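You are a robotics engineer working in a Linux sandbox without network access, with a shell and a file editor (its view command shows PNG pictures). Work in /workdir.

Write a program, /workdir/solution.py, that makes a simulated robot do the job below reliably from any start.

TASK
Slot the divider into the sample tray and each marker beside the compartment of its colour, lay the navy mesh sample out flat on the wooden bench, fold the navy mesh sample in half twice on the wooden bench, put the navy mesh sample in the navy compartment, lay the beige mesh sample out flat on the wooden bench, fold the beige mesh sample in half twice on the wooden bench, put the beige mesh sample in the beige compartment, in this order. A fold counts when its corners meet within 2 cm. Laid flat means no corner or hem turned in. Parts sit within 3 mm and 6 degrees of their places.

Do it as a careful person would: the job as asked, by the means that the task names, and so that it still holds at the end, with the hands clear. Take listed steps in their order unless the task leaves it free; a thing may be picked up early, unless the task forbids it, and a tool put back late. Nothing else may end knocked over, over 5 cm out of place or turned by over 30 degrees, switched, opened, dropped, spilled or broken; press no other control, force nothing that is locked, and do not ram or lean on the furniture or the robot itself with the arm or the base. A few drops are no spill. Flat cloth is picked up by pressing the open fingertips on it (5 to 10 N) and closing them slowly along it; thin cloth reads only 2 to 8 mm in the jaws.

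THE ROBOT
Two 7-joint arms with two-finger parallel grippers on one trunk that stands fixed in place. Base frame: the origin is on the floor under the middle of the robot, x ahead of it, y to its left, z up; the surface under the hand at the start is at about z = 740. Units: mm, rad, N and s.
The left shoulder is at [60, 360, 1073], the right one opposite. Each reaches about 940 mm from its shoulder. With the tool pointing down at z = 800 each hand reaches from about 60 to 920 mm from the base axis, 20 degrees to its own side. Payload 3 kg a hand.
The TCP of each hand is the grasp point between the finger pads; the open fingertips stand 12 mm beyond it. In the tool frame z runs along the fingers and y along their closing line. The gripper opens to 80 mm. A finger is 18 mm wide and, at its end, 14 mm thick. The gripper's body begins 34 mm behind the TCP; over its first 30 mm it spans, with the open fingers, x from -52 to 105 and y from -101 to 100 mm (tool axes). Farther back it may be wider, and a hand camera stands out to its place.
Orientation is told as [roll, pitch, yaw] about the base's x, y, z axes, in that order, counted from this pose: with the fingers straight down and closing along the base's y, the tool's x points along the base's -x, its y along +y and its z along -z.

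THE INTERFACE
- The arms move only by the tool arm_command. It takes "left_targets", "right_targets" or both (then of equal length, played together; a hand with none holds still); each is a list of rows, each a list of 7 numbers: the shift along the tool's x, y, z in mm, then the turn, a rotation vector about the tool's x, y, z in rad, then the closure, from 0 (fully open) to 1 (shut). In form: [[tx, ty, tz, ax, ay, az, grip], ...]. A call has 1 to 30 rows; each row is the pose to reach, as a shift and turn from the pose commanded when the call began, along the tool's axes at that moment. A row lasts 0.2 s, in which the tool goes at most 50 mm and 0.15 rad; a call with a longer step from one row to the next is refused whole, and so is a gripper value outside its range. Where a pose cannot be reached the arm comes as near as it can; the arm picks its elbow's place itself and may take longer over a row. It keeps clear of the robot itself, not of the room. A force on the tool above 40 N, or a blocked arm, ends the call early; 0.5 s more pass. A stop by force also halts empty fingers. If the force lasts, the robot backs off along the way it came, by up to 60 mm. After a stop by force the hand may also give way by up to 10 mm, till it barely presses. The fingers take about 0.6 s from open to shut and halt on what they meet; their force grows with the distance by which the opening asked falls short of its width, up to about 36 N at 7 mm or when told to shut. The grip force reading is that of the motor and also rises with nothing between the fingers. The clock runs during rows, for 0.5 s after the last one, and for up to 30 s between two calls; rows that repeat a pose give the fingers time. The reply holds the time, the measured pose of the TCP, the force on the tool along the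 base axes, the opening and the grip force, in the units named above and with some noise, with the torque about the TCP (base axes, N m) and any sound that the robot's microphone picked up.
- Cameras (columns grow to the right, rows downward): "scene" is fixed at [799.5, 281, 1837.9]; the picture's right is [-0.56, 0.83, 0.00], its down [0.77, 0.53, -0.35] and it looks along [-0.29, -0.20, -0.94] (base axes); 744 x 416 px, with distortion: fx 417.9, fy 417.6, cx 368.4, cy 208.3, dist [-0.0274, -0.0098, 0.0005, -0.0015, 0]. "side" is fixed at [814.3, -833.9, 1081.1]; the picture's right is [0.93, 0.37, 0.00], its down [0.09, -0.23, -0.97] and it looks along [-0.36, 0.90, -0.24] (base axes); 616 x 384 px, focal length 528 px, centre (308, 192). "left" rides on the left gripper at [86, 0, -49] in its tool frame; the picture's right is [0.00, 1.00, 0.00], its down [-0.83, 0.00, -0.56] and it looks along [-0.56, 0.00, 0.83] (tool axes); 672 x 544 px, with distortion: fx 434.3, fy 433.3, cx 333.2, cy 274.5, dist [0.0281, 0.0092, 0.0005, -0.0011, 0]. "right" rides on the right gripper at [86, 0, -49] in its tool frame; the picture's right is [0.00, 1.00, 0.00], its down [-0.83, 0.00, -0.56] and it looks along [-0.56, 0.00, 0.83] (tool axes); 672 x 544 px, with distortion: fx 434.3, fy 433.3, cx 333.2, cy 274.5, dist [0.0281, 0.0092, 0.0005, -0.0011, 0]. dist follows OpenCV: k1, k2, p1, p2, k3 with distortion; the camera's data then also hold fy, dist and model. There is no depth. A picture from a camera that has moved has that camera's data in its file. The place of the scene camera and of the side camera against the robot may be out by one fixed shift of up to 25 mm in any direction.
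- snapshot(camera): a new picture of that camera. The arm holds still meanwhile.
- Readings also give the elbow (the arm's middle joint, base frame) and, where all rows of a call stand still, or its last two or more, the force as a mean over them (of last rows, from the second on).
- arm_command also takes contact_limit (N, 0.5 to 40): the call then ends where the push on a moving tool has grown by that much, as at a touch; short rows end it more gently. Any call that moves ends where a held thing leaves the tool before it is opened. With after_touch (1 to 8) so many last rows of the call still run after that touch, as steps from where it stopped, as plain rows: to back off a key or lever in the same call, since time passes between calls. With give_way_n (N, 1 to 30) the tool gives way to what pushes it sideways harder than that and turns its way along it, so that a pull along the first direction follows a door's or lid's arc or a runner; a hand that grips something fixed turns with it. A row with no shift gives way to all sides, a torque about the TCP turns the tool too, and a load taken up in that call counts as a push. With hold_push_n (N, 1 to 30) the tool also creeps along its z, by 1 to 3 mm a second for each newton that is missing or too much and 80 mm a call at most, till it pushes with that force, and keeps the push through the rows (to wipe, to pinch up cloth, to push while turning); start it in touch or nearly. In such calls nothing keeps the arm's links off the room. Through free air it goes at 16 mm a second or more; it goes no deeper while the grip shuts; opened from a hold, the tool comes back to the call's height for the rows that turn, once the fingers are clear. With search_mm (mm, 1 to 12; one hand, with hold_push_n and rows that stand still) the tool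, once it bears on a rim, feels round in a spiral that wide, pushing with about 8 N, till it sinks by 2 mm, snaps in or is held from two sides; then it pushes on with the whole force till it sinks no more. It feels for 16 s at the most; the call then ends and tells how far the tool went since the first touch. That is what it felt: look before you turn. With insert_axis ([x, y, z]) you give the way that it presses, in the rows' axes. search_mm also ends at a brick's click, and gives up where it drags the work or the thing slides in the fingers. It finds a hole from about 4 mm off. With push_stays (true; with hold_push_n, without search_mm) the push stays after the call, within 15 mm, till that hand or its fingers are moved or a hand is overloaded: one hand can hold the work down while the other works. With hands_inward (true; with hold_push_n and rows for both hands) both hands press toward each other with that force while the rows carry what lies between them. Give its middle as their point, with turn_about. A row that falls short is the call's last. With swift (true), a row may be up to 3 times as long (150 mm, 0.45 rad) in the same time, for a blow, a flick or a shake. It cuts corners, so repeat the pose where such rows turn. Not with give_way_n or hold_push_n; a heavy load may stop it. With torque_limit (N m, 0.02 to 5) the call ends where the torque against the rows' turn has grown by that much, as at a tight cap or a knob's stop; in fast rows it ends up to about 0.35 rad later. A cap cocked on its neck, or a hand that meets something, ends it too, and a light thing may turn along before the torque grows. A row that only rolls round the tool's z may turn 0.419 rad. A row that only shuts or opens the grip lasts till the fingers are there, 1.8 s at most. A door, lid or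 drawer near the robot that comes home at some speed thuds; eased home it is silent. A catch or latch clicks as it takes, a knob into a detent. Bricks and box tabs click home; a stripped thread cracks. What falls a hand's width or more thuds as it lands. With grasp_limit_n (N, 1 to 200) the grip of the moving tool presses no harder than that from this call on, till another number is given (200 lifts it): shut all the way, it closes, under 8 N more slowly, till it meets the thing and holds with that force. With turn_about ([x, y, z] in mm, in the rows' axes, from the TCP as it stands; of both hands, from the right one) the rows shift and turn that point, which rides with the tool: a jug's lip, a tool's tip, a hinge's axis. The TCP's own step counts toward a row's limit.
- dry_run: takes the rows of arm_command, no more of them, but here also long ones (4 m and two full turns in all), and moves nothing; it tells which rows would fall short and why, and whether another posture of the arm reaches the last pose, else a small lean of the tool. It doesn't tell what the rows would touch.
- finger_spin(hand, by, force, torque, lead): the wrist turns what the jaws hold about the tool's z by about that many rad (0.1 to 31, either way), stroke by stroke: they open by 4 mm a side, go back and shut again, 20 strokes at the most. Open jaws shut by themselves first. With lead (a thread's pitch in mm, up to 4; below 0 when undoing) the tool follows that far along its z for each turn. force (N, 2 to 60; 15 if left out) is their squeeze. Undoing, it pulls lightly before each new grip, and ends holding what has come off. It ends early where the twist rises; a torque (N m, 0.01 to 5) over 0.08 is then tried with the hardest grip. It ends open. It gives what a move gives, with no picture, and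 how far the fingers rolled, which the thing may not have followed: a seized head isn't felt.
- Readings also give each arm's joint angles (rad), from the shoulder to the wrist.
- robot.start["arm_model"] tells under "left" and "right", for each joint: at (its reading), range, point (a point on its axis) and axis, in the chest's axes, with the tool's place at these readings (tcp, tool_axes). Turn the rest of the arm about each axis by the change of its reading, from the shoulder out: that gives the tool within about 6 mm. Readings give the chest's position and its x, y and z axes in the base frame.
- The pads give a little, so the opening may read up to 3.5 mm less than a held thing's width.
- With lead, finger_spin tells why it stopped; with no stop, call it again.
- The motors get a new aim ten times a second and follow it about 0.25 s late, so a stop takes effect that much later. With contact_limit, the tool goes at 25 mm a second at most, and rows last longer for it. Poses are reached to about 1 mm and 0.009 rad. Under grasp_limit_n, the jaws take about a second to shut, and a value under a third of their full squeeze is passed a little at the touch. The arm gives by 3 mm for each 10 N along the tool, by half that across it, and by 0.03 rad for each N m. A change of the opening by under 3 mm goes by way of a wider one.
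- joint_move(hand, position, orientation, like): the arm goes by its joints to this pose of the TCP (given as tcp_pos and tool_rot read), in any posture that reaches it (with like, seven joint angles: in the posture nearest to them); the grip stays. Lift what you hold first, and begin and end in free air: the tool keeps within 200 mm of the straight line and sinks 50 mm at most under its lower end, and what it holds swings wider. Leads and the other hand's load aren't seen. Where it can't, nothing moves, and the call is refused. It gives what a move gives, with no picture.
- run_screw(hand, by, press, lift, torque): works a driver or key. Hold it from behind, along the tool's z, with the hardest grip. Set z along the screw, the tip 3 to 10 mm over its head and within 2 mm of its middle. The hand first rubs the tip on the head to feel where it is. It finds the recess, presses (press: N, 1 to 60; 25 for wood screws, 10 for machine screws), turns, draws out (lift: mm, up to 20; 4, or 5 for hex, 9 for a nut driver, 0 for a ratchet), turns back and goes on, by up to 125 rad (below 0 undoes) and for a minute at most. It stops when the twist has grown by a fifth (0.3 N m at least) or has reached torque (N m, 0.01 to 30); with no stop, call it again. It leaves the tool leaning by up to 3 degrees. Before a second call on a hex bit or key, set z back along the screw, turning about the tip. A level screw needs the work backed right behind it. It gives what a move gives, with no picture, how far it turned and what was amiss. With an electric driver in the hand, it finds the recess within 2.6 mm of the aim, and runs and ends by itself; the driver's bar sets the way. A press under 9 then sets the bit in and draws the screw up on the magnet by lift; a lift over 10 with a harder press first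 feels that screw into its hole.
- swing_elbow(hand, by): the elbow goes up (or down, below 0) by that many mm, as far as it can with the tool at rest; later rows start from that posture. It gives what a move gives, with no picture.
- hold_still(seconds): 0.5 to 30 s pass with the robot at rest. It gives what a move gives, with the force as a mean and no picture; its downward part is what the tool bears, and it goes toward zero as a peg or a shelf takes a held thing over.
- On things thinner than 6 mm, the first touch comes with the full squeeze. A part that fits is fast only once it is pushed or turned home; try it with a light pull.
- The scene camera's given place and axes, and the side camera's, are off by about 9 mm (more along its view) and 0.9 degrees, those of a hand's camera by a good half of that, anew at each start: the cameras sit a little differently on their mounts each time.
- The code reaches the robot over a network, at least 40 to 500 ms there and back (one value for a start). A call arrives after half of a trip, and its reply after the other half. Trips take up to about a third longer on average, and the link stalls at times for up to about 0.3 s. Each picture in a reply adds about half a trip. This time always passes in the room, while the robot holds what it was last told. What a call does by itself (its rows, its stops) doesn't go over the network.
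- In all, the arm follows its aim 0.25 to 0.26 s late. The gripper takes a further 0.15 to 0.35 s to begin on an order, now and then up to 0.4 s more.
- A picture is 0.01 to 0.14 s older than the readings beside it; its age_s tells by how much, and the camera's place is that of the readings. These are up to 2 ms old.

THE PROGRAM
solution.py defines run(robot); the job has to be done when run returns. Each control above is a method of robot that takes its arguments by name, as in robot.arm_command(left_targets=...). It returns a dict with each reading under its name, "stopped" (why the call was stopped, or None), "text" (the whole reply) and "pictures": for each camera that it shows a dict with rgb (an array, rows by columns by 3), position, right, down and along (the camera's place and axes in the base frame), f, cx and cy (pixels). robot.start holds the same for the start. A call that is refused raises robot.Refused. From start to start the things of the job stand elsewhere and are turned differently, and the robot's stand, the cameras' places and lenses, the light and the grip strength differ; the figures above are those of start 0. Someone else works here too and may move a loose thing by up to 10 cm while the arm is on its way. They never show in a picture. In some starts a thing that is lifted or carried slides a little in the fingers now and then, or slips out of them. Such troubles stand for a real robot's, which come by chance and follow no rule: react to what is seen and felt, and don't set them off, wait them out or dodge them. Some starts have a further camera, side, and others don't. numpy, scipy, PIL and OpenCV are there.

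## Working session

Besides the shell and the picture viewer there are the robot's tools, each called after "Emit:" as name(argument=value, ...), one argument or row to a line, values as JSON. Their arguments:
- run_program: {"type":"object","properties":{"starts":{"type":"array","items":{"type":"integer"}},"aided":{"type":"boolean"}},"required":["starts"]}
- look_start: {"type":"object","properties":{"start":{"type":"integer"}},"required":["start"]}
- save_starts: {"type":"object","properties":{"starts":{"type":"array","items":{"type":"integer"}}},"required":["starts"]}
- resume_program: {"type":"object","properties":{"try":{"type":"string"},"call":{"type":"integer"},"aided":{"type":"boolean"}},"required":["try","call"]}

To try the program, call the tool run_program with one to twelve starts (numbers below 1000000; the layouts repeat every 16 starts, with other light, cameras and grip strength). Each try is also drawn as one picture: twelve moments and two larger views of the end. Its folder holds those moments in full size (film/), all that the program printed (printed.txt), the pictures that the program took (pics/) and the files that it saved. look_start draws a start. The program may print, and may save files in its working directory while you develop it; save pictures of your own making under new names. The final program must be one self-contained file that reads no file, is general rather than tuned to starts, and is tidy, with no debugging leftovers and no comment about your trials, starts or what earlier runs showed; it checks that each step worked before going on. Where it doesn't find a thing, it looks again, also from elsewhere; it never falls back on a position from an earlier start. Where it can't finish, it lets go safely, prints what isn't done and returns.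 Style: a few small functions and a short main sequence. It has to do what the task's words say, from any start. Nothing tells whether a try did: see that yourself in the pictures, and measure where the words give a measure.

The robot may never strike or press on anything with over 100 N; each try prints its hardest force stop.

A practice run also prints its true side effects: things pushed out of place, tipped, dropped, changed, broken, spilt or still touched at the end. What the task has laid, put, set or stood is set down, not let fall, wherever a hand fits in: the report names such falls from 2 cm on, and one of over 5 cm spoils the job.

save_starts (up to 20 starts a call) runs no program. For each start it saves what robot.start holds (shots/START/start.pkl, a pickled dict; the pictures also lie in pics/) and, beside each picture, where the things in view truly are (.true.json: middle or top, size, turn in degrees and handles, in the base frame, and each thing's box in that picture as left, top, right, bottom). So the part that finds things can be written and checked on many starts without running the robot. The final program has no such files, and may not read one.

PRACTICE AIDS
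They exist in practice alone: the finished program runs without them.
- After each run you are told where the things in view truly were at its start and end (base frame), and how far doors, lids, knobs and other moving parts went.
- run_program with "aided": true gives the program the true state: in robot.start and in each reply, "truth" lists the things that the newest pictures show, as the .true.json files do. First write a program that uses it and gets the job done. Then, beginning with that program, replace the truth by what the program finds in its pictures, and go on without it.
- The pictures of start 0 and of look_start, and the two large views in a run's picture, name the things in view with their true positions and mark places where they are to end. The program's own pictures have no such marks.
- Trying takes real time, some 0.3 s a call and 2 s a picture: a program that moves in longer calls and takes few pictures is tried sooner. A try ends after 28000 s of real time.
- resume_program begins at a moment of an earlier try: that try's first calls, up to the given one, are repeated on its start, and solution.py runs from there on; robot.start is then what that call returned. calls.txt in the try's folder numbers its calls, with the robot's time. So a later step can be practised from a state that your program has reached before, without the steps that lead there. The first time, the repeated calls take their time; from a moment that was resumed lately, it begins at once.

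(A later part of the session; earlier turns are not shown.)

View /workdir/v/a.png

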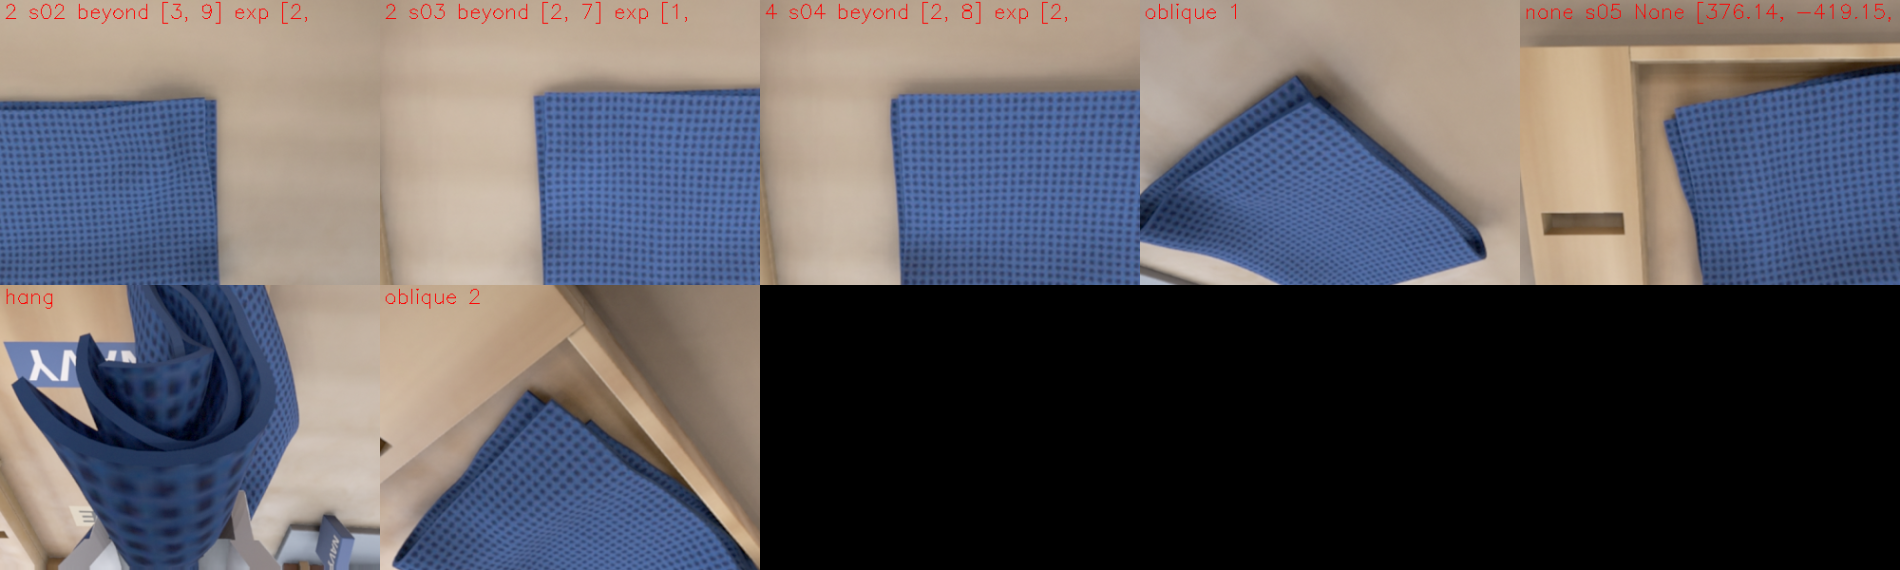

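```bash
cd /workdir; wc -l lib/*.py
```

```text
    85 lib/00_head.py
   168 lib/10_arms.py
   110 lib/20_view.py
   105 lib/30_rigid.py
    34 lib/35_tray.py
   138 lib/36_parts.py
    79 lib/40_grasp.py
   313 lib/50_cell.py
   239 lib/60_cloth.py
   533 lib/70_fold.py
    31 lib/80_main.py
    55 lib/dev.py
  1890 total
```

```bash
cd /workdir; cat lib/00_head.py lib/dev.py lib/10_arms.py lib/20_view.py
```

```text
"""Fits out the sample tray, then lays out, folds and stows the two mesh samples.

Units are mm, rad and N, all in the robot's base frame.
"""
from functools import cached_property
from typing import NamedTuple

import cv2
import numpy as np
from scipy import ndimage
from scipy.optimize import least_squares
from scipy.spatial.transform import Rotation

HANDS = ("left", "right")
SIDE = {"left": 1, "right": -1}
OTHER = {"left": "right", "right": "left"}
UP = np.array([0.0, 0.0, 1.0])
BENCH = 740.0
TIP = 12.0                              # the fingertips stand this far beyond the TCP
LENS = np.array([86.0, 0.0, -49.0])     # a hand's camera in its tool frame
LENS_PITCH = 0.594                      # the camera looks this far ahead of the fingers


class Trouble(Exception):
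    """A step cannot be done."""


# ---------------------------------------------------------------- geometry

def vec(*values):
    return np.array(values, float)


def at(point, z):
    return vec(point[0], point[1], z)


def heading(angle):
    return np.stack([np.cos(angle), np.sin(angle), np.zeros_like(angle)], -1)


def bearing(direction):
    return np.arctan2(direction[1], direction[0])


def span(a, b=(0, 0)):
    """Distance in the plane of the bench."""
    return np.hypot(a[0] - b[0], a[1] - b[1])


def wrap(angle, period=2 * np.pi, middle=0.0):
    return (angle - middle + period / 2) % period - period / 2 + middle


def spin(rotation_vector):
    return cv2.Rodrigues(np.array(rotation_vector, float))[0]


def turn_of(matrix):
    return Rotation.from_matrix(matrix).as_rotvec()


def yawed(angles):
    return Rotation.from_rotvec(np.multiply.outer(angles, UP)).as_matrix()


def lattice(*ranges):
    return np.stack(np.meshgrid(*ranges, indexing="ij"), -1).reshape(-1, len(ranges))


def grid(centre, reach, step):
    steps = np.arange(-reach, reach + step / 2, step)
    return centre + lattice(steps, steps, [0])


def combine(centres, axes):
    """Every centre with every set of axes."""
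    return np.repeat(centres, len(axes), 0), np.tile(axes, (len(centres), 1, 1))


def tool(yaw=0.0, pitch=0.0, roll=0.0):
    """Axes of a hand; with no pitch and roll its fingers point straight down."""
    return Rotation.from_euler("xyz", [roll, pitch, yaw]).as_matrix() * [-1, 1, -1]


import os, time, pickle
def log(*a):
    with open('log.txt','a') as f: print(*[np.round(x,2).tolist() if isinstance(x,np.ndarray) else round(float(x),3) if isinstance(x,(float,np.floating)) else x for x in a], file=f)
def startno(): return int(os.getcwd().split('start')[-1].split('_')[0])
def runno(): return int(os.path.basename(os.getcwd()).split('_')[0])
TRUTH = {}; LIMIT = 900
class Spy:
    def __init__(s, robot):
        s.r = robot; s.start = robot.start; s.Refused = robot.Refused; s.n = 0; s.note(robot.start); s.t0 = time.time()
    def note(s, rep):
        for t in (rep.get('truth') or []):
            if isinstance(t, dict): TRUTH[t['name']] = t
    def __getattr__(s, name):
        def call(**kw):
            if time.time()-s.t0 > LIMIT: raise SystemExit('dev time limit')
            t = time.time(); rep = getattr(s.r, name)(**kw); s.note(rep); s.n += 1
            if name == 'snapshot':
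                log('  #%d snap %s' % (s.n, kw['camera']))
                if rep.get('truth'): pickle.dump(dict(TRUTH), open('truth_%03d.pkl' % s.n, 'wb'))
            elif 'time' in rep:
                hs = [h for h in HANDS if h+'_targets' in kw or kw.get('hand') == h]
                log('  #%d %s %.0fs t=%.0f' % (s.n, name[:5], time.time()-t, rep['time']), (rep['stopped'] or '')[:160], *['%s %s f%s w%s' % (h[0], rep[h+'_tcp_pos'], rep[h+'_contact_force'], rep[h+'_grip_width']) for h in hs], *([l for l in rep['text'].split('\n') if 'first touch' in l or 'sound' in l or 'hear' in l]))
            return rep
        return call

NM={'divider':'tray divider','navy':'navy marker','beige':'beige marker'}
def truth(n, pose):
    t = TRUTH.get(NM[n])
    return ('err', pose[0]-t['centre'], t['tilt']) if t else ()
def keep(name, v):
    pickle.dump(dict(rgb=v.rgb.astype(np.uint8), place=v.place, frame=v.frame, inner=v.inner, lens=v.lens.copy()), open(name+'.pkl','wb'))

NSHOW=[0]
def show(m, colour):
    t=m.tone; im=np.clip((280*np.exp(t)-12)/(1+np.exp(t)),0,255); im=np.clip((im-im[m.seen].mean())*1.3+140,0,255).astype(np.uint8); im[~m.seen]//=3
    Q=lambda p:(int(round(p[1]-m.origin[1])),int(round(p[0]-m.origin[0])))
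    if m.area:
        for p in m.outline[::3]: im[Q(p)[::-1]]=(255,0,0)
    for c in m.corners:
        for l in c.legs: cv2.line(im,Q(c.point),Q(c.point+l*c.clear),(0,255,0),1)
        cv2.putText(im,str(int(c.clear)),Q(c.point+c.legs.sum(0)*25),0,0.6,(255,255,0),2)
    NSHOW[0]+=1; [keep('s%02d_%d'%(NSHOW[0],k),v) for k,v in enumerate(m.views)]; cv2.imwrite('s%02d.jpg'%NSHOW[0], im[...,::-1])
    if m.area and len(im)>300: b=m.box(); log('see s%02d'%NSHOW[0], colour, int(m.area), m.whole, b[0][:2].round(), round(b[3]), round(b[4]), round(np.degrees(bearing(b[1])),1), [int(c.clear) for c in m.corners], 'FLAT'*bool(m.is_flat()))
NOB=[0]
def oblique(f, colour, c):
    f.arms.park('left'); tray = c[1] < f.side - 250
    v=f.arms.look('right', at(c,750+6*tray)+[8,8,0], 170, 0.6 if tray else 0.85, 0.9); NOB[0]+=1
    if v: keep('ob%02d'%NOB[0], v); log('oblique', NOB[0])
def guarded(fn):
    def run(robot):
        import traceback
        try: fn(Spy(robot))
        except Trouble as e: log('TROUBLE', e)
        except Exception: log('CRASH', traceback.format_exc()); print('CRASH')
    return run
# ---------------------------------------------------------------- arms

class Arms:
    """Moves the hands to poses in the base frame and keeps the newest readings."""

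    def __init__(self, robot):
        self.robot = robot
        self.now = robot.start
        self.chest = np.array(robot.start["chest position"])
        self.model = robot.start["arm_model"]
        self.gap = {hand: min(80.0, robot.start[hand + "_grip_width"]) for hand in HANDS}
        self.lens = {hand: np.zeros(6) for hand in HANDS}
        self.parking = {hand: vec(400, 690 * SIDE[hand], BENCH + 380) for hand in HANDS}

    def pos(self, hand):
        return np.array(self.now[hand + "_tcp_pos"])

    def axes(self, hand):
        roll, pitch, yaw = self.now[hand + "_tool_rot"]
        return tool(yaw, pitch, roll)

    def width(self, hand):
        return self.now[hand + "_grip_width"]

    def weight(self, hand):
        self.now = self.robot.hold_still(seconds=1.0)
        return -self.now.get(hand + "_mean force", self.now[hand + "_contact_force"])[2]

    def shoulder(self, hand):
        return self.chest + self.model[hand]["point"][1]

    def forward(self, hand, joints, links=7):
        """The pose of the hand at these joint angles; with fewer links, the place of the joint after them."""
        model = self.model[hand]
        pos, axes = np.array([*model["point"], model["tcp"]][links]), np.array(model["tool_axes"]).T
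        for i in reversed(range(links)):
            turn = spin(np.multiply(model["axis"][i], joints[i] - model["at"][i]))
            pos, axes = turn @ (pos - model["point"][i]) + model["point"][i], turn @ axes
        return pos + self.chest, axes

    def posture(self, hand, pos, axes):
        """Elbow-up joint angles for a pose, well inside their ranges and with the elbow clear of the trunk, or None."""
        low, high = np.array(self.model[hand]["range"]).T + [[0.12], [-0.12]]
        low[3] = 0.6
        swing = -SIDE[hand] * bearing(pos - self.shoulder(hand))
        roll = wrap(SIDE[hand] * (bearing(axes[:, 1]) - np.pi / 2) + swing, middle=(low[6] + high[6]) / 2)
        joints = easy = np.clip([swing, 0.3, 0, 1.9, 0, 1.0, roll], low + 0.01, high - 0.01)

        def misfit(joints, stiffness):
            p, a = self.forward(hand, joints)
            return np.r_[p - pos, 200 * cv2.Rodrigues(a @ axes.T)[0].ravel(), (joints - easy) * [1, .1, 1.5, .1, 1, .1, .1] * stiffness]

        for stiffness in (30, 1):
            fit = least_squares(misfit, joints, bounds=(low, high), max_nfev=20, ftol=1e-3, args=[stiffness])
            joints = fit.x
        return joints if np.linalg.norm(fit.fun[:6]) < 2 and span(self.forward(hand, joints, 3)[0]) > 185 else None

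    def reaches(self, hand, pos, axes):
        return self.posture(hand, pos, axes) is not None

    def apart(self, poses):
        """The least distance between the middle lines of the two forearms and wrists, at poses that they reach."""
        lines = []
        for hand, (pos, axes) in poses.items():
            joints = self.posture(hand, pos, axes)
            chain = [self.forward(hand, joints, links)[0] for links in (3, 5, 6)] + [pos - 100 * axes[:, 2]]
            lines.append(np.linspace(chain[:-1], chain[1:], 12).reshape(-1, 3))
        return np.linalg.norm(lines[0][:, None] - lines[1], axis=2).min()

    def glide(self, ways, step=35, rows=1, **options):
        """Takes each hand through its list of (position, axes, gap); what is None or left out stays."""
        poses = {hand: [(self.pos(hand), self.axes(hand), self.gap[hand])] for hand in ways}
        for leg in zip(*ways.values()):
            starts = [poses[hand][-1] for hand in ways]
            ends = [[old if new is None else new for old, new in zip(start, (*goal, None, None))]
                    for start, goal in zip(starts, leg)]
            turns = [turn_of(a[1].T @ b[1]) for a, b in zip(starts, ends)]
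            count = int(np.ceil(max(rows, *[np.linalg.norm(turn) / 0.14 for turn in turns],
                                    *[np.linalg.norm(b[0] - a[0]) / step for a, b in zip(starts, ends)])))
            for hand, a, b, turn in zip(ways, starts, ends, turns):
                poses[hand] += [(a[0] + (b[0] - a[0]) * u, a[1] @ spin(turn * u), a[2] + (b[2] - a[2]) * u)
                                for u in np.arange(1, count + 1) / count]
        for first in range(0, len(poses[hand]) - 1, 30):
            targets = {}
            for hand, path in poses.items():
                origin, frame, _ = path[first]
                targets[hand + "_targets"] = [
                    [*(frame.T @ (p - origin)).tolist(), *turn_of(frame.T @ a).tolist(), float(np.clip(1 - gap / 80, 0, 1))]
                    for p, a, gap in path[first + 1:first + 31]]
                self.gap[hand] = path[first:first + 31][-1][2]
            self.now = self.robot.arm_command(**targets, **options)
            if self.now["stopped"]:
                return False
        return True

    def move(self, hand, pos=None, axes=None, gap=None, **options):
        return self.glide({hand: [(pos, axes, gap)]}, **options)

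    def shift(self, hand, by, **options):
        return self.move(hand, self.pos(hand) + by, **options)

    def settle(self, hand, pos, axes):
        """Moves to a pose, and again while it is off by over a millimetre."""
        for _ in range(3):
            if not self.move(hand, pos, axes, step=20, rows=3) or np.linalg.norm(pos - self.pos(hand)) < 1:
                break

    def touch(self, hand, pos, axes=None, limit=4):
        """Moves gently toward a pose; tells whether it met something on the way."""
        return not self.move(hand, pos, axes, step=5, contact_limit=limit)

    def carry(self, hand, pos, axes):
        """Goes straight to a pose; the hand turns the way round that its wrist allows."""
        start, joints = self.pos(hand), np.array(self.now[hand + "_joint angles"])
        change = self.posture(hand, pos, axes)
        if change is None:
            return False
        way = [(start + (pos - start) * u, self.forward(hand, joints + (change - joints) * u)[1]) for u in (1 / 3, 2 / 3)]
        return self.glide({hand: way + [(pos, axes)]}, step=30) and np.linalg.norm(pos - self.pos(hand)) < 15

    def travel(self, hand, pos, axes):
        """Goes through free air to a pose, and arrives with the elbow up."""
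        joints = self.posture(hand, pos, axes)
        if joints is None:
            return False
        if self.pos(hand)[2] < BENCH + 170:
            self.move(hand, at(self.pos(hand), BENCH + 180))
        above = at(pos, max(pos[2], BENCH + 180))
        angles = Rotation.from_matrix(axes * [-1, 1, -1]).as_euler("xyz")
        try:
            self.now = self.robot.joint_move(hand=hand, position=above.tolist(), orientation=angles.tolist(),
                                             like=joints.tolist())
        except self.robot.Refused as why:
            log('refused', why)
            return False
        if above[2] > pos[2]:
            self.move(hand, pos, axes)
        return np.linalg.norm(pos - self.pos(hand)) < 15

    def park(self, hand):
        if np.linalg.norm(self.pos(hand) - self.parking[hand]) > 30:
            self.travel(hand, self.parking[hand], tool(0.3 * SIDE[hand]))

    def photo(self, hand):
        return View(self.robot.snapshot(camera=hand)["pictures"][hand], self.lens[hand])

    def look(self, hand, spot, distance, tilt=0.2, yaw=0.0):
        """A picture of a spot; the view slants more and more till the arm can take it."""
        for slant in np.arange(tilt, 1.0, 0.1):
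            axes = tool(yaw, LENS_PITCH - slant - 0.13)
            camera = spot + distance * (UP * np.cos(slant) - heading(yaw) * np.sin(slant))
            if self.travel(hand, camera - axes @ LENS, axes):
                self.now = self.robot.hold_still(seconds=0.5)
                return self.photo(hand)
        return None

    def scan(self, hand, spot, distance, tilt=0.12, yaw=0.0):
        """Three pictures of a spot from places close together, for heights; none if the arm can't take them."""
        views = [self.look(hand, spot, distance, tilt, yaw)]
        if not views[0]:
            return []
        start = self.pos(hand)
        for step in ([-0.06, -0.03, 0], [-0.05, 0.17, 0]):
            self.glide({hand: [(start + yawed(yaw) @ step * distance,), (None,)]}, rows=2)
            views.append(self.photo(hand))
        return views


# ---------------------------------------------------------------- pictures

def blur(image, sigma):
    return cv2.GaussianBlur(image, (0, 0), sigma)


def sample(image, pixels):
    """The image's values at any array of pixel positions."""
    flat = pixels.reshape(-1, 2).astype(np.float32)
    padded = np.resize(flat, (len(flat) // 1024 + 1, 1024, 2))
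    values = cv2.remap(image, padded, None, cv2.INTER_LINEAR, borderMode=cv2.BORDER_REPLICATE)
    return values.reshape(-1, *image.shape[2:])[:len(flat)].reshape(pixels.shape[:-1] + image.shape[2:])


class View:
    """A hand's picture with its camera; lens is the camera's turn and shift on its mount."""

    def __init__(self, picture, lens):
        self.lens = lens
        self.place = np.array(picture["position"], float)
        self.frame = np.array([picture["right"], picture["down"], picture["along"]], float).T
        self.inner = np.array([[picture["f"], 0, picture["cx"]],
                               [0, picture.get("fy", picture["f"]), picture["cy"]], [0, 0, 1]])
        rgb = np.asarray(picture["rgb"], np.float32)
        source, _ = cv2.initUndistortRectifyMap(self.inner, np.array(picture.get("dist", [0] * 5), float), None,
                                                self.inner, rgb.shape[1::-1], cv2.CV_32FC2)
        self.rgb = np.clip(cv2.remap(rgb, source, None, cv2.INTER_CUBIC, borderMode=cv2.BORDER_REPLICATE), 0, 255)

    def camera(self):
        """The camera's place, and the matrix that turns a line of sight into a pixel."""
        return self.place + self.frame @ self.lens[3:], self.inner @ (self.frame @ spin(self.lens[:3])).T

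    def pixels(self, points):
        place, matrix = self.camera()
        image = (points - place) @ matrix.T
        return image[..., :2] / np.maximum(image[..., 2:], 1)

    def on_plane(self, pixels, z):
        place, matrix = self.camera()
        rays = np.insert(np.reshape(pixels, (-1, 2)), 2, 1, axis=1) @ np.linalg.inv(matrix).T
        return place + rays * ((z - place[2]) / np.minimum(rays[:, 2:], -1e-3))

    def shows(self, pixels):
        """Which pixels lie in the picture and above the fingers."""
        u, v = pixels[..., 0], pixels[..., 1]
        return (u > 3) & (u < self.rgb.shape[1] - 4) & (v > 3) & (v < self.inner[1, 2] + 0.29 * self.inner[1, 1])

    @cached_property
    def tone(self):
        """Log colours, so that shade and a colour cast only add."""
        return np.log(blur(self.rgb, 0.7) + 12)

    @cached_property
    def grain(self):
        """The direction of edges at a fine and a coarse scale, as vectors of the doubled angle."""
        colours = np.dstack([self.tone, 3.5 * self.rosy]).astype(np.float32)
        gx, gy = (cv2.Sobel(colours, -1, *order, scale=1 / 8) for order in ((1, 0), (0, 1)))
        xx, xy, yy = (gx * gx).sum(2), (gx * gy).sum(2), (gy * gy).sum(2)
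        field = np.dstack([xx - yy, 2 * xy]) / (xx + yy + 0.012 ** 2 + 4 * np.median(xx + yy))[..., None]
        return blur(field, 0.8), blur(field, 3)

    @cached_property
    def detail(self):
        """The fine pattern alone, brought to one contrast wherever there is any."""
        grey = self.tone.mean(2)
        grey = grey - blur(grey, 3)
        power = blur(grey ** 2, 6)
        return grey / np.sqrt(power + 3 * np.percentile(power[:400], 10) + 1e-6)

    @cached_property
    def blue(self):
        """How much bluer than the bench each pixel is."""
        blueness = self.tone[..., 2] - self.tone[..., 0]
        return blueness - np.percentile(blueness[:400], 30)

    @cached_property
    def light(self):
        """How much brighter than the bench each pixel is."""
        return self.tone[..., 1] - np.percentile(self.tone[:400, :, 1], 60)

    @cached_property
    def rosy(self):
        """How much less green than the bench each pixel is, against its red and blue."""
        rosiness = blur(self.tone[..., 0] + self.tone[..., 2] - 2 * self.tone[..., 1], 0.8)
        return rosiness - np.percentile(rosiness[:400], 60)

    @cached_property
    def brown(self):
        """From 0 to 1: how surely each pixel is the divider's dark brown, and not shaded wood."""
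        return np.clip(12 * self.rosy - self.light - 0.7, 0, 1) * (self.light < -0.1) * (self.blue < 0.6)

    def cloth_at_fingers(self):
        """Whether a pattern of dots shows beside a fingertip, so coarse that its cloth must hang from there."""
        grey, row = blur(self.tone.mean(2), 3.5), int(self.inner[1, 2] + 0.27 * self.inner[1, 1])
        xx, xy, yy = (cv2.Sobel(grey, -1, *order)[row - 30:row + 30] for order in ((2, 0), (1, 1), (0, 2)))
        dotted = abs(abs(xx + yy) - np.hypot(xx - yy, 2 * xy))
        return max(np.percentile(dotted[:, left:left + 70], 40) for left in range(40, grey.shape[1] - 110, 15)) > 0.0055

    def room_at(self, spots):
        """How far each of these spots of the bench is from the nearest thing on it, or from what is out of sight."""
        slope = np.hypot(*(np.linalg.norm(cv2.Sobel(self.tone, -1, *order, scale=1 / 8), axis=2) for order in ((1, 0), (0, 1))))
        taken = (blur(slope, 1) > 0.035 + 2 * np.median(slope)) | (self.blue > 0.5)
        corner = spots.min(0) - [200, 200, 0]
        ground = lattice(*(np.arange(corner[k], spots[:, k].max() + 200, 2) for k in (0, 1)), [BENCH])
        pixels = self.pixels(ground)
        free = self.shows(pixels) & (sample(taken.astype(np.float32), pixels) < 0.5)
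        room = 2 * ndimage.distance_transform_edt(free.reshape(len(np.unique(ground[:, 0])), -1))
        return room[tuple(((spots - corner)[:, :2] / 2).astype(int).T)]
```

```bash
cd /workdir; cat lib/60_cloth.py
```

```text
# ---------------------------------------------------------------- seeing the samples

LONG, SHORT = 378.0, 291.0      # a sample's hems
PITCH = 5.6                     # from thread to thread of its weave


def grown(mask, by):
    """A mask widened by so many pixels, or narrowed if that is below 0."""
    disc = cv2.getStructuringElement(cv2.MORPH_ELLIPSE, (2 * abs(by) + 1,) * 2)
    return (cv2.dilate if by > 0 else cv2.erode)(mask.astype(np.uint8), disc) > 0


def largest(mask):
    labels, _ = ndimage.label(mask)
    return mask & (labels == np.bincount(labels[mask], minlength=1).argmax())


def unit(direction):
    return heading(bearing(direction))


class Corner(NamedTuple):
    point: np.ndarray
    legs: np.ndarray        # along its two edges; the second is a quarter turn to the left of the first
    clear: float            # how far from the corner the cloth is smooth and its edges straight
    run: int                # its place along the outline, which runs anticlockwise
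    smooth: np.ndarray      # for each leg, whether a pinch along it would find smooth cloth


class Sample:
    """A mesh sample as one picture shows it, redrawn from straight above at a pixel for each millimetre."""

    def __init__(self, views, colour, centre, reach=330, z=BENCH + 3):
        self.views, view = views, views[0]
        self.origin, steps = vec(centre[0] - reach, centre[1] - reach, z), np.arange(2 * reach)
        pixels = view.pixels(self.origin + lattice(steps, steps, [0])).reshape(2 * reach, -1, 2).astype(np.float32)
        self.seen = view.shows(pixels)
        rgb = blur(view.rgb, 0.4 * view.inner[0, 0] / np.linalg.norm(view.place - at(centre, z)))
        rgb = np.clip(cv2.remap(rgb, pixels, None, cv2.INTER_CUBIC, borderMode=cv2.BORDER_REPLICATE), 0, 255)
        self.tone = np.log((rgb + 12) / (280 - rgb))
        self.weave, self.twist, bare = self.find_weave()
        blueness = blur(np.log((rgb[..., 2] + 12) / (rgb[..., 0] + 12)), 2)
        blue = blueness - np.median(blueness[bare] if bare.any() else blueness) > 0.4
        self.mask = self.find_mask(grown(blue, -2) if colour == "navy" else ~grown(blue, 6), bare | (blue != (colour == "navy")))
        self.area = self.mask.sum()
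        if self.area:
            ring = max(cv2.findContours(self.mask.astype(np.uint8), cv2.RETR_EXTERNAL, cv2.CHAIN_APPROX_NONE)[0], key=len)[:, 0]
            run = np.r_[0, np.cumsum(np.linalg.norm(np.diff(ring, axis=0), axis=1))]
            self.outline = self.origin + np.stack([np.interp(np.arange(run[-1]), run, k) for k in (ring[:, 1], ring[:, 0], 0 * run)], 1)
            self.middle = self.origin + [*ndimage.center_of_mass(self.mask), 0]
            self.cut = self.value(ndimage.binary_erosion(self.seen, iterations=12), self.outline) < 0.5
            self.whole = not self.cut.any()
        self.corners = self.find_corners() if self.area > 2000 else []

    def value(self, image, points):
        return sample(image.astype(np.float32), (points - self.origin)[..., 1::-1])

    def box(self):
        """The least rectangle round the outline: its middle, its axes and its sides, the longer first."""
        middle, sides, degrees = cv2.minAreaRect(self.outline[:, :2].astype(np.float32))
        angle = wrap(np.radians(degrees) + (sides[0] < sides[1]) * np.pi / 2, np.pi, np.pi / 2)
        return at(middle, BENCH), heading(angle), heading(angle - np.pi / 2), max(sides), min(sides)

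    def is_flat(self):
        """Whether it shows four corners, its hems at full length between them, its full area and no hump."""
        corners = np.array([corner.point for corner in self.corners])
        if len(corners) != 4:
            return False
        hems = np.sort(np.linalg.norm(corners - np.roll(corners, 1, 0), axis=1))
        humps = grown(self.height > np.median(self.height[self.mask]) + 11, -5)
        return np.abs(hems - [SHORT, SHORT, LONG, LONG]).max() < 16 and self.area > 0.97 * LONG * SHORT and not humps.any()

    def is_folded(self):
        """Whether it is a rectangle of half its area or less."""
        *_, length, width = self.box()
        return 0.8 * length * width < self.area < 0.6 * LONG * SHORT

    def outer_corner(self, point, legs):
        """The corner near a point that all layers together make, or None."""
        rim = (self.outline[~self.cut] - point) @ legs.T
        rim = rim[(abs(rim) < 45).all(1)]
        return at(point + np.percentile(rim, 8, axis=0) @ legs, self.origin[2]) if len(rim) > 40 else None

    def lifted(self, points, inward=0):
        """The true places of points of the drawing, going by the heights there or a step inward."""
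        eye, z = self.views[0].camera()[0], self.value(self.height, points + inward)[..., None]
        return eye + (points - eye) * (z - eye[2]) / (self.origin[2] - eye[2])

    def top_corner(self, point, legs, level, below):
        """The top layer's corner near a point: the innermost square step in the heights up to its level, from less than below."""
        insets = np.arange(-25, 50)
        points, score = at(point, self.origin[2]) + lattice(insets, insets) @ legs, 3
        for leg, inward in (legs, legs[::-1]):
            lines = points[:, None, None] + np.arange(5, 36, 5)[:, None] * (leg + np.linspace(-0.24, 0.24, 7)[:, None, None] * inward)
            far, outer, inner, deep = (self.value(self.height, lines + inward * step) for step in (-9, -3, 3, 9))
            slope = np.clip(deep - inner, 0, None) * 0.6 + np.clip(outer - far, 0, 1.5) * 0.4
            steps = np.clip(inner - outer - slope, -1, 3) * (outer < below) * (inner + deep > 2 * level - 4.5)
            score = np.minimum(score, steps.mean(2).max(1))
        labels, count = ndimage.label(score.reshape(len(insets), -1) > 1.4)
        corners = [points[labels.ravel() == label + 1] for label in range(count)]
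        corners = [near[near @ legs.sum(0) > (near @ legs.sum(0)).max() - 6].mean(0) for near in corners if len(near) > 4]
        corner = max(corners, key=lambda corner: corner @ legs.sum(0), default=None)
        return None if corner is None else self.lifted(corner, 6 * legs.sum(0))

    def is_hem(self, start, length):
        """Whether a stretch of the outline runs with the weave and lies low, as a hem does and a fold does not."""
        runs = start + np.arange(20, length - 20, 5)
        ahead, behind = (self.outline[(runs + step) % len(self.outline)] for step in (10, -10))
        inside, angles = (ahead + behind) / 2 + np.cross(UP, ahead - behind) * 0.7, np.arctan2(*(ahead - behind).T[1::-1])
        cos, sin = (self.value(part(4 * self.twist), inside) for part in (np.cos, np.sin))
        along = abs(wrap(np.arctan2(sin, cos) / 4 - angles, np.pi / 2)) < 0.2
        return along.mean() > 0.75 and np.percentile(self.value(self.height, inside), 35) < BENCH + 13

    def long_hems(self):
        """Pairs of corners with a long hem between them; seen from that hem, the left one comes first."""
        pairs = [(a, b, (b.run - a.run) % len(self.outline)) for a, b in zip(self.corners, self.corners[1:] + self.corners[:1])]
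        return [(a, b) for a, b, length in pairs if -55 < length - LONG < 45 and a.smooth[0] and b.smooth[1] and self.is_hem(a.run, length)]

    def smooth(self, points, directions, reach):
        """Which of these lines, given by their middles, run over one layer of smooth cloth."""
        lines = points[:, None] + directions[:, None] * np.linspace(-reach, reach, 13)[:, None]
        twist = np.hypot(*(self.value(part(4 * self.twist), lines).mean(1) for part in (np.cos, np.sin)))
        return (self.value(self.weave * self.mask, lines).min(1) > 2) & (twist > 0.8)

    def threads(self, inset):
        """Long threads that show from end to end: their worth, a smooth place up to inset from each end, and the way inward."""
        field = np.dstack([np.cos(4 * self.twist), np.sin(4 * self.twist), self.weave * self.mask])

        def follow(points, angles):
            cos, sin, weave = np.moveaxis(self.value(field, points), -1, 0)
            return wrap(np.arctan2(sin, cos) / 4, np.pi / 2, angles), weave > 1.6

        seeds = grid(self.middle, 270, 6)
        places = [np.tile(seeds[follow(seeds, 0)[1]], (4, 1))]
        angles, showing = [np.repeat(np.arange(4) * np.pi / 2, len(places[0]) // 4)], []
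        for step in range(96 if len(places[0]) else 0):
            angle, woven = follow(places[-1], angles[-1])
            angles.append(angle)
            places.append(places[-1] + 4 * heading(angle))
            showing.append(woven & (abs(angle - angles[max(1, step - 3)]) < 0.15))
        places, angles, threads = np.array(places), np.array(angles[1:]), []
        steps = np.cumprod(showing, 0).sum(0)
        for k in np.flatnonzero(steps > 76):
            spare = np.clip((steps[k] - 65) // 2, 8, inset // 4)
            ends, turned = places[[spare, steps[k] - spare], k], angles[[spare, steps[k] - spare], k]
            inward = heading(turned + [0, np.pi])
            beside = np.array([ends + inward * ahead + np.cross(inward, UP) * aside for ahead in (0, 24) for aside in (-11, 11)])
            there, woven = follow(beside, turned)
            if woven.all() and abs(there - turned).max() < 0.11:
                threads.append((4 * steps[k] - 150 * np.ptp(angles[:steps[k], k]), self.lifted(ends), inward))
        return threads

    @cached_property
    def depth(self):
        """How far each pixel lies inside the outline."""
        return ndimage.distance_transform_edt(self.mask)

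    def sweep_heights(self, levels):
        """How badly the second and the third picture agree with the first at each pixel, were the cloth at each of these heights."""
        eye, costs = self.views[0].camera()[0], []
        for z in levels:
            scale = (z - eye[2]) / (self.origin[2] - eye[2])
            plane = np.c_[[0, scale, 0], [scale, 0, 0], eye + (self.origin - eye) * scale]
            first, *others = (cv2.warpPerspective(view.detail, view.camera()[1] @ (plane - np.outer(view.camera()[0], UP)), self.mask.shape,
                                                  flags=cv2.WARP_INVERSE_MAP | cv2.INTER_CUBIC) for view in self.views)
            costs.append([blur((other - first) ** 2, 2) for other in others])
        return np.swapaxes(costs, 0, 1)

    @cached_property
    def height(self):
        """The z of the cloth at each pixel: roughly by the nearer picture, which cannot mistake a thread for the next, then by both."""
        levels = np.arange(BENCH - 8, BENCH + 76, 2)
        near, costs = self.sweep_heights(levels)
        costs += near
        rough = levels[np.argmin([blur(cost, 2) + 0.02 * z for z, cost in zip(levels.tolist(), costs + 3 * near)], 0)]
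        best = np.argmin([cost + 9 * (abs(rough - z) > 8).astype(np.float32) for z, cost in zip(levels, costs)], 0).clip(1, len(levels) - 2)
        below, here, above = (np.take_along_axis(costs, best[None] + k, 0)[0] for k in (-1, 0, 1))
        height = levels[best] + np.clip((below - above) / (below - 2 * here + above + 1e-6), -2, 2)
        return np.where(self.mask, cv2.medianBlur(height.astype(np.float32), 5), BENCH)

    def find_weave(self):
        """How clearly threads cross at each pixel, their direction up to a quarter turn, and where all is smooth."""
        grey = self.tone.mean(2)
        grey -= blur(grey, 2.5)
        x, y = np.indices(grey.shape, np.float32) * np.float32(2 * np.pi / PITCH)
        angles, waves = np.arange(12, dtype=np.float32) * np.float32(np.pi / 12), []
        for angle in angles:
            phase = x * np.cos(angle) + y * np.sin(angle)
            waves.append(np.hypot(blur(grey * np.cos(phase), 4), blur(grey * np.sin(phase), 4)))
        waves = np.array(waves)
        crossed, floor = np.minimum(waves[:6], waves[6:]), np.sort(waves, 0)[3]
        noise = np.percentile(floor[self.seen], 30)
        twist = np.angle(np.tensordot(np.exp(4j * angles[:6]), crossed ** 2, 1)) / 4
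        return blur(crossed.max(0), 2) / (blur(floor, 3) + 1.3 * noise) * self.seen, twist, self.seen & (waves.max(0) < 5 * noise)

    def find_mask(self, coloured, other):
        """The largest woven patch of the right colour, out to the sharpest edge round it."""
        woven = grown(grown(coloured & (self.weave > 3), -4), 4)
        patch = largest(ndimage.binary_fill_holes(grown(woven, 14)))
        inside = grown(patch, -14) & coloured
        outside = ~grown(patch, 10) | (other & ~grown(inside, 4)) | ~self.seen
        smooth = blur(self.tone, 1.6)
        slope = np.hypot(*(np.linalg.norm(np.gradient(smooth, axis=k), axis=2) for k in (0, 1)))
        cost = (np.sqrt(slope / slope.max()) * 60000).astype(np.uint16)
        return largest(flood(cost, grown(inside, -4), outside))

    def find_corners(self):
        """The square corners of the outline whose edges run with the weave."""
        ring, corners = self.outline, []
        ahead, behind = np.roll(ring, -25, 0) - ring, np.roll(ring, 25, 0) - ring
        bend = np.linalg.norm(ahead + behind, axis=1) * self.value(self.mask, ring + (ahead + behind) / 4)
        for i in np.flatnonzero((bend > 22) & ~self.cut & (bend == ndimage.maximum_filter1d(bend, 50, mode="wrap"))):
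            sides = [ring[(i + way * np.arange(6, 120)) % len(ring)] for way in (1, -1)]
            legs = np.array([unit(side[25:40].mean(0) - side[:15].mean(0)) for side in sides])
            normals = np.cross(UP, legs)[:, :2]
            if abs(legs[0] @ legs[1]) > 0.3:
                continue
            point = at(np.linalg.solve(normals, [normal @ side[:30, :2].mean(0) for normal, side in zip(normals, sides)]), ring[0, 2])
            legs = np.array([heading(bearing(legs.sum(0)) + turn) for turn in (-np.pi / 4, np.pi / 4)])
            twist = self.twist[tuple((point + legs.sum(0) * 20 - self.origin)[:2].astype(int).clip(0, len(self.twist) - 1))]
            straight = [np.argmax(np.r_[abs(np.cross(leg, side - point)[:, 2]) > 3 + np.arange(114) / 8, True]) + 6
                        for leg, side in zip(legs, sides)]
            steps = lattice(*[np.arange(14, 120, 4)] * 2)
            rough = self.value(self.weave, point + steps @ legs) < 2
            clear = min(*straight, steps[rough].sum(1).min(initial=120))
            if abs(wrap(twist - bearing(legs[0]), np.pi / 2)) < 0.2 and clear > 40:
                smooth = self.smooth(point + [[40, 22], [22, 40]] @ legs, legs, 24)
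                corners.append(Corner(self.lifted(point, 10 * legs.sum(0)) if self.views[1:] else point, legs, clear, i, smooth))
        return corners


def flood(cost, inside, outside):
    """Where the flood from inside arrives first, when both floods rise through the costs."""
    for level in np.percentile(cost[~inside & ~outside], np.linspace(4, 100, 25)) if inside.any() else ():
        low = (cost <= level)
        for _ in range(6):
            inside = inside | (grown(inside, 1) & low & ~outside)
            outside = outside | (grown(outside, 1) & low & ~inside)
    return inside
```

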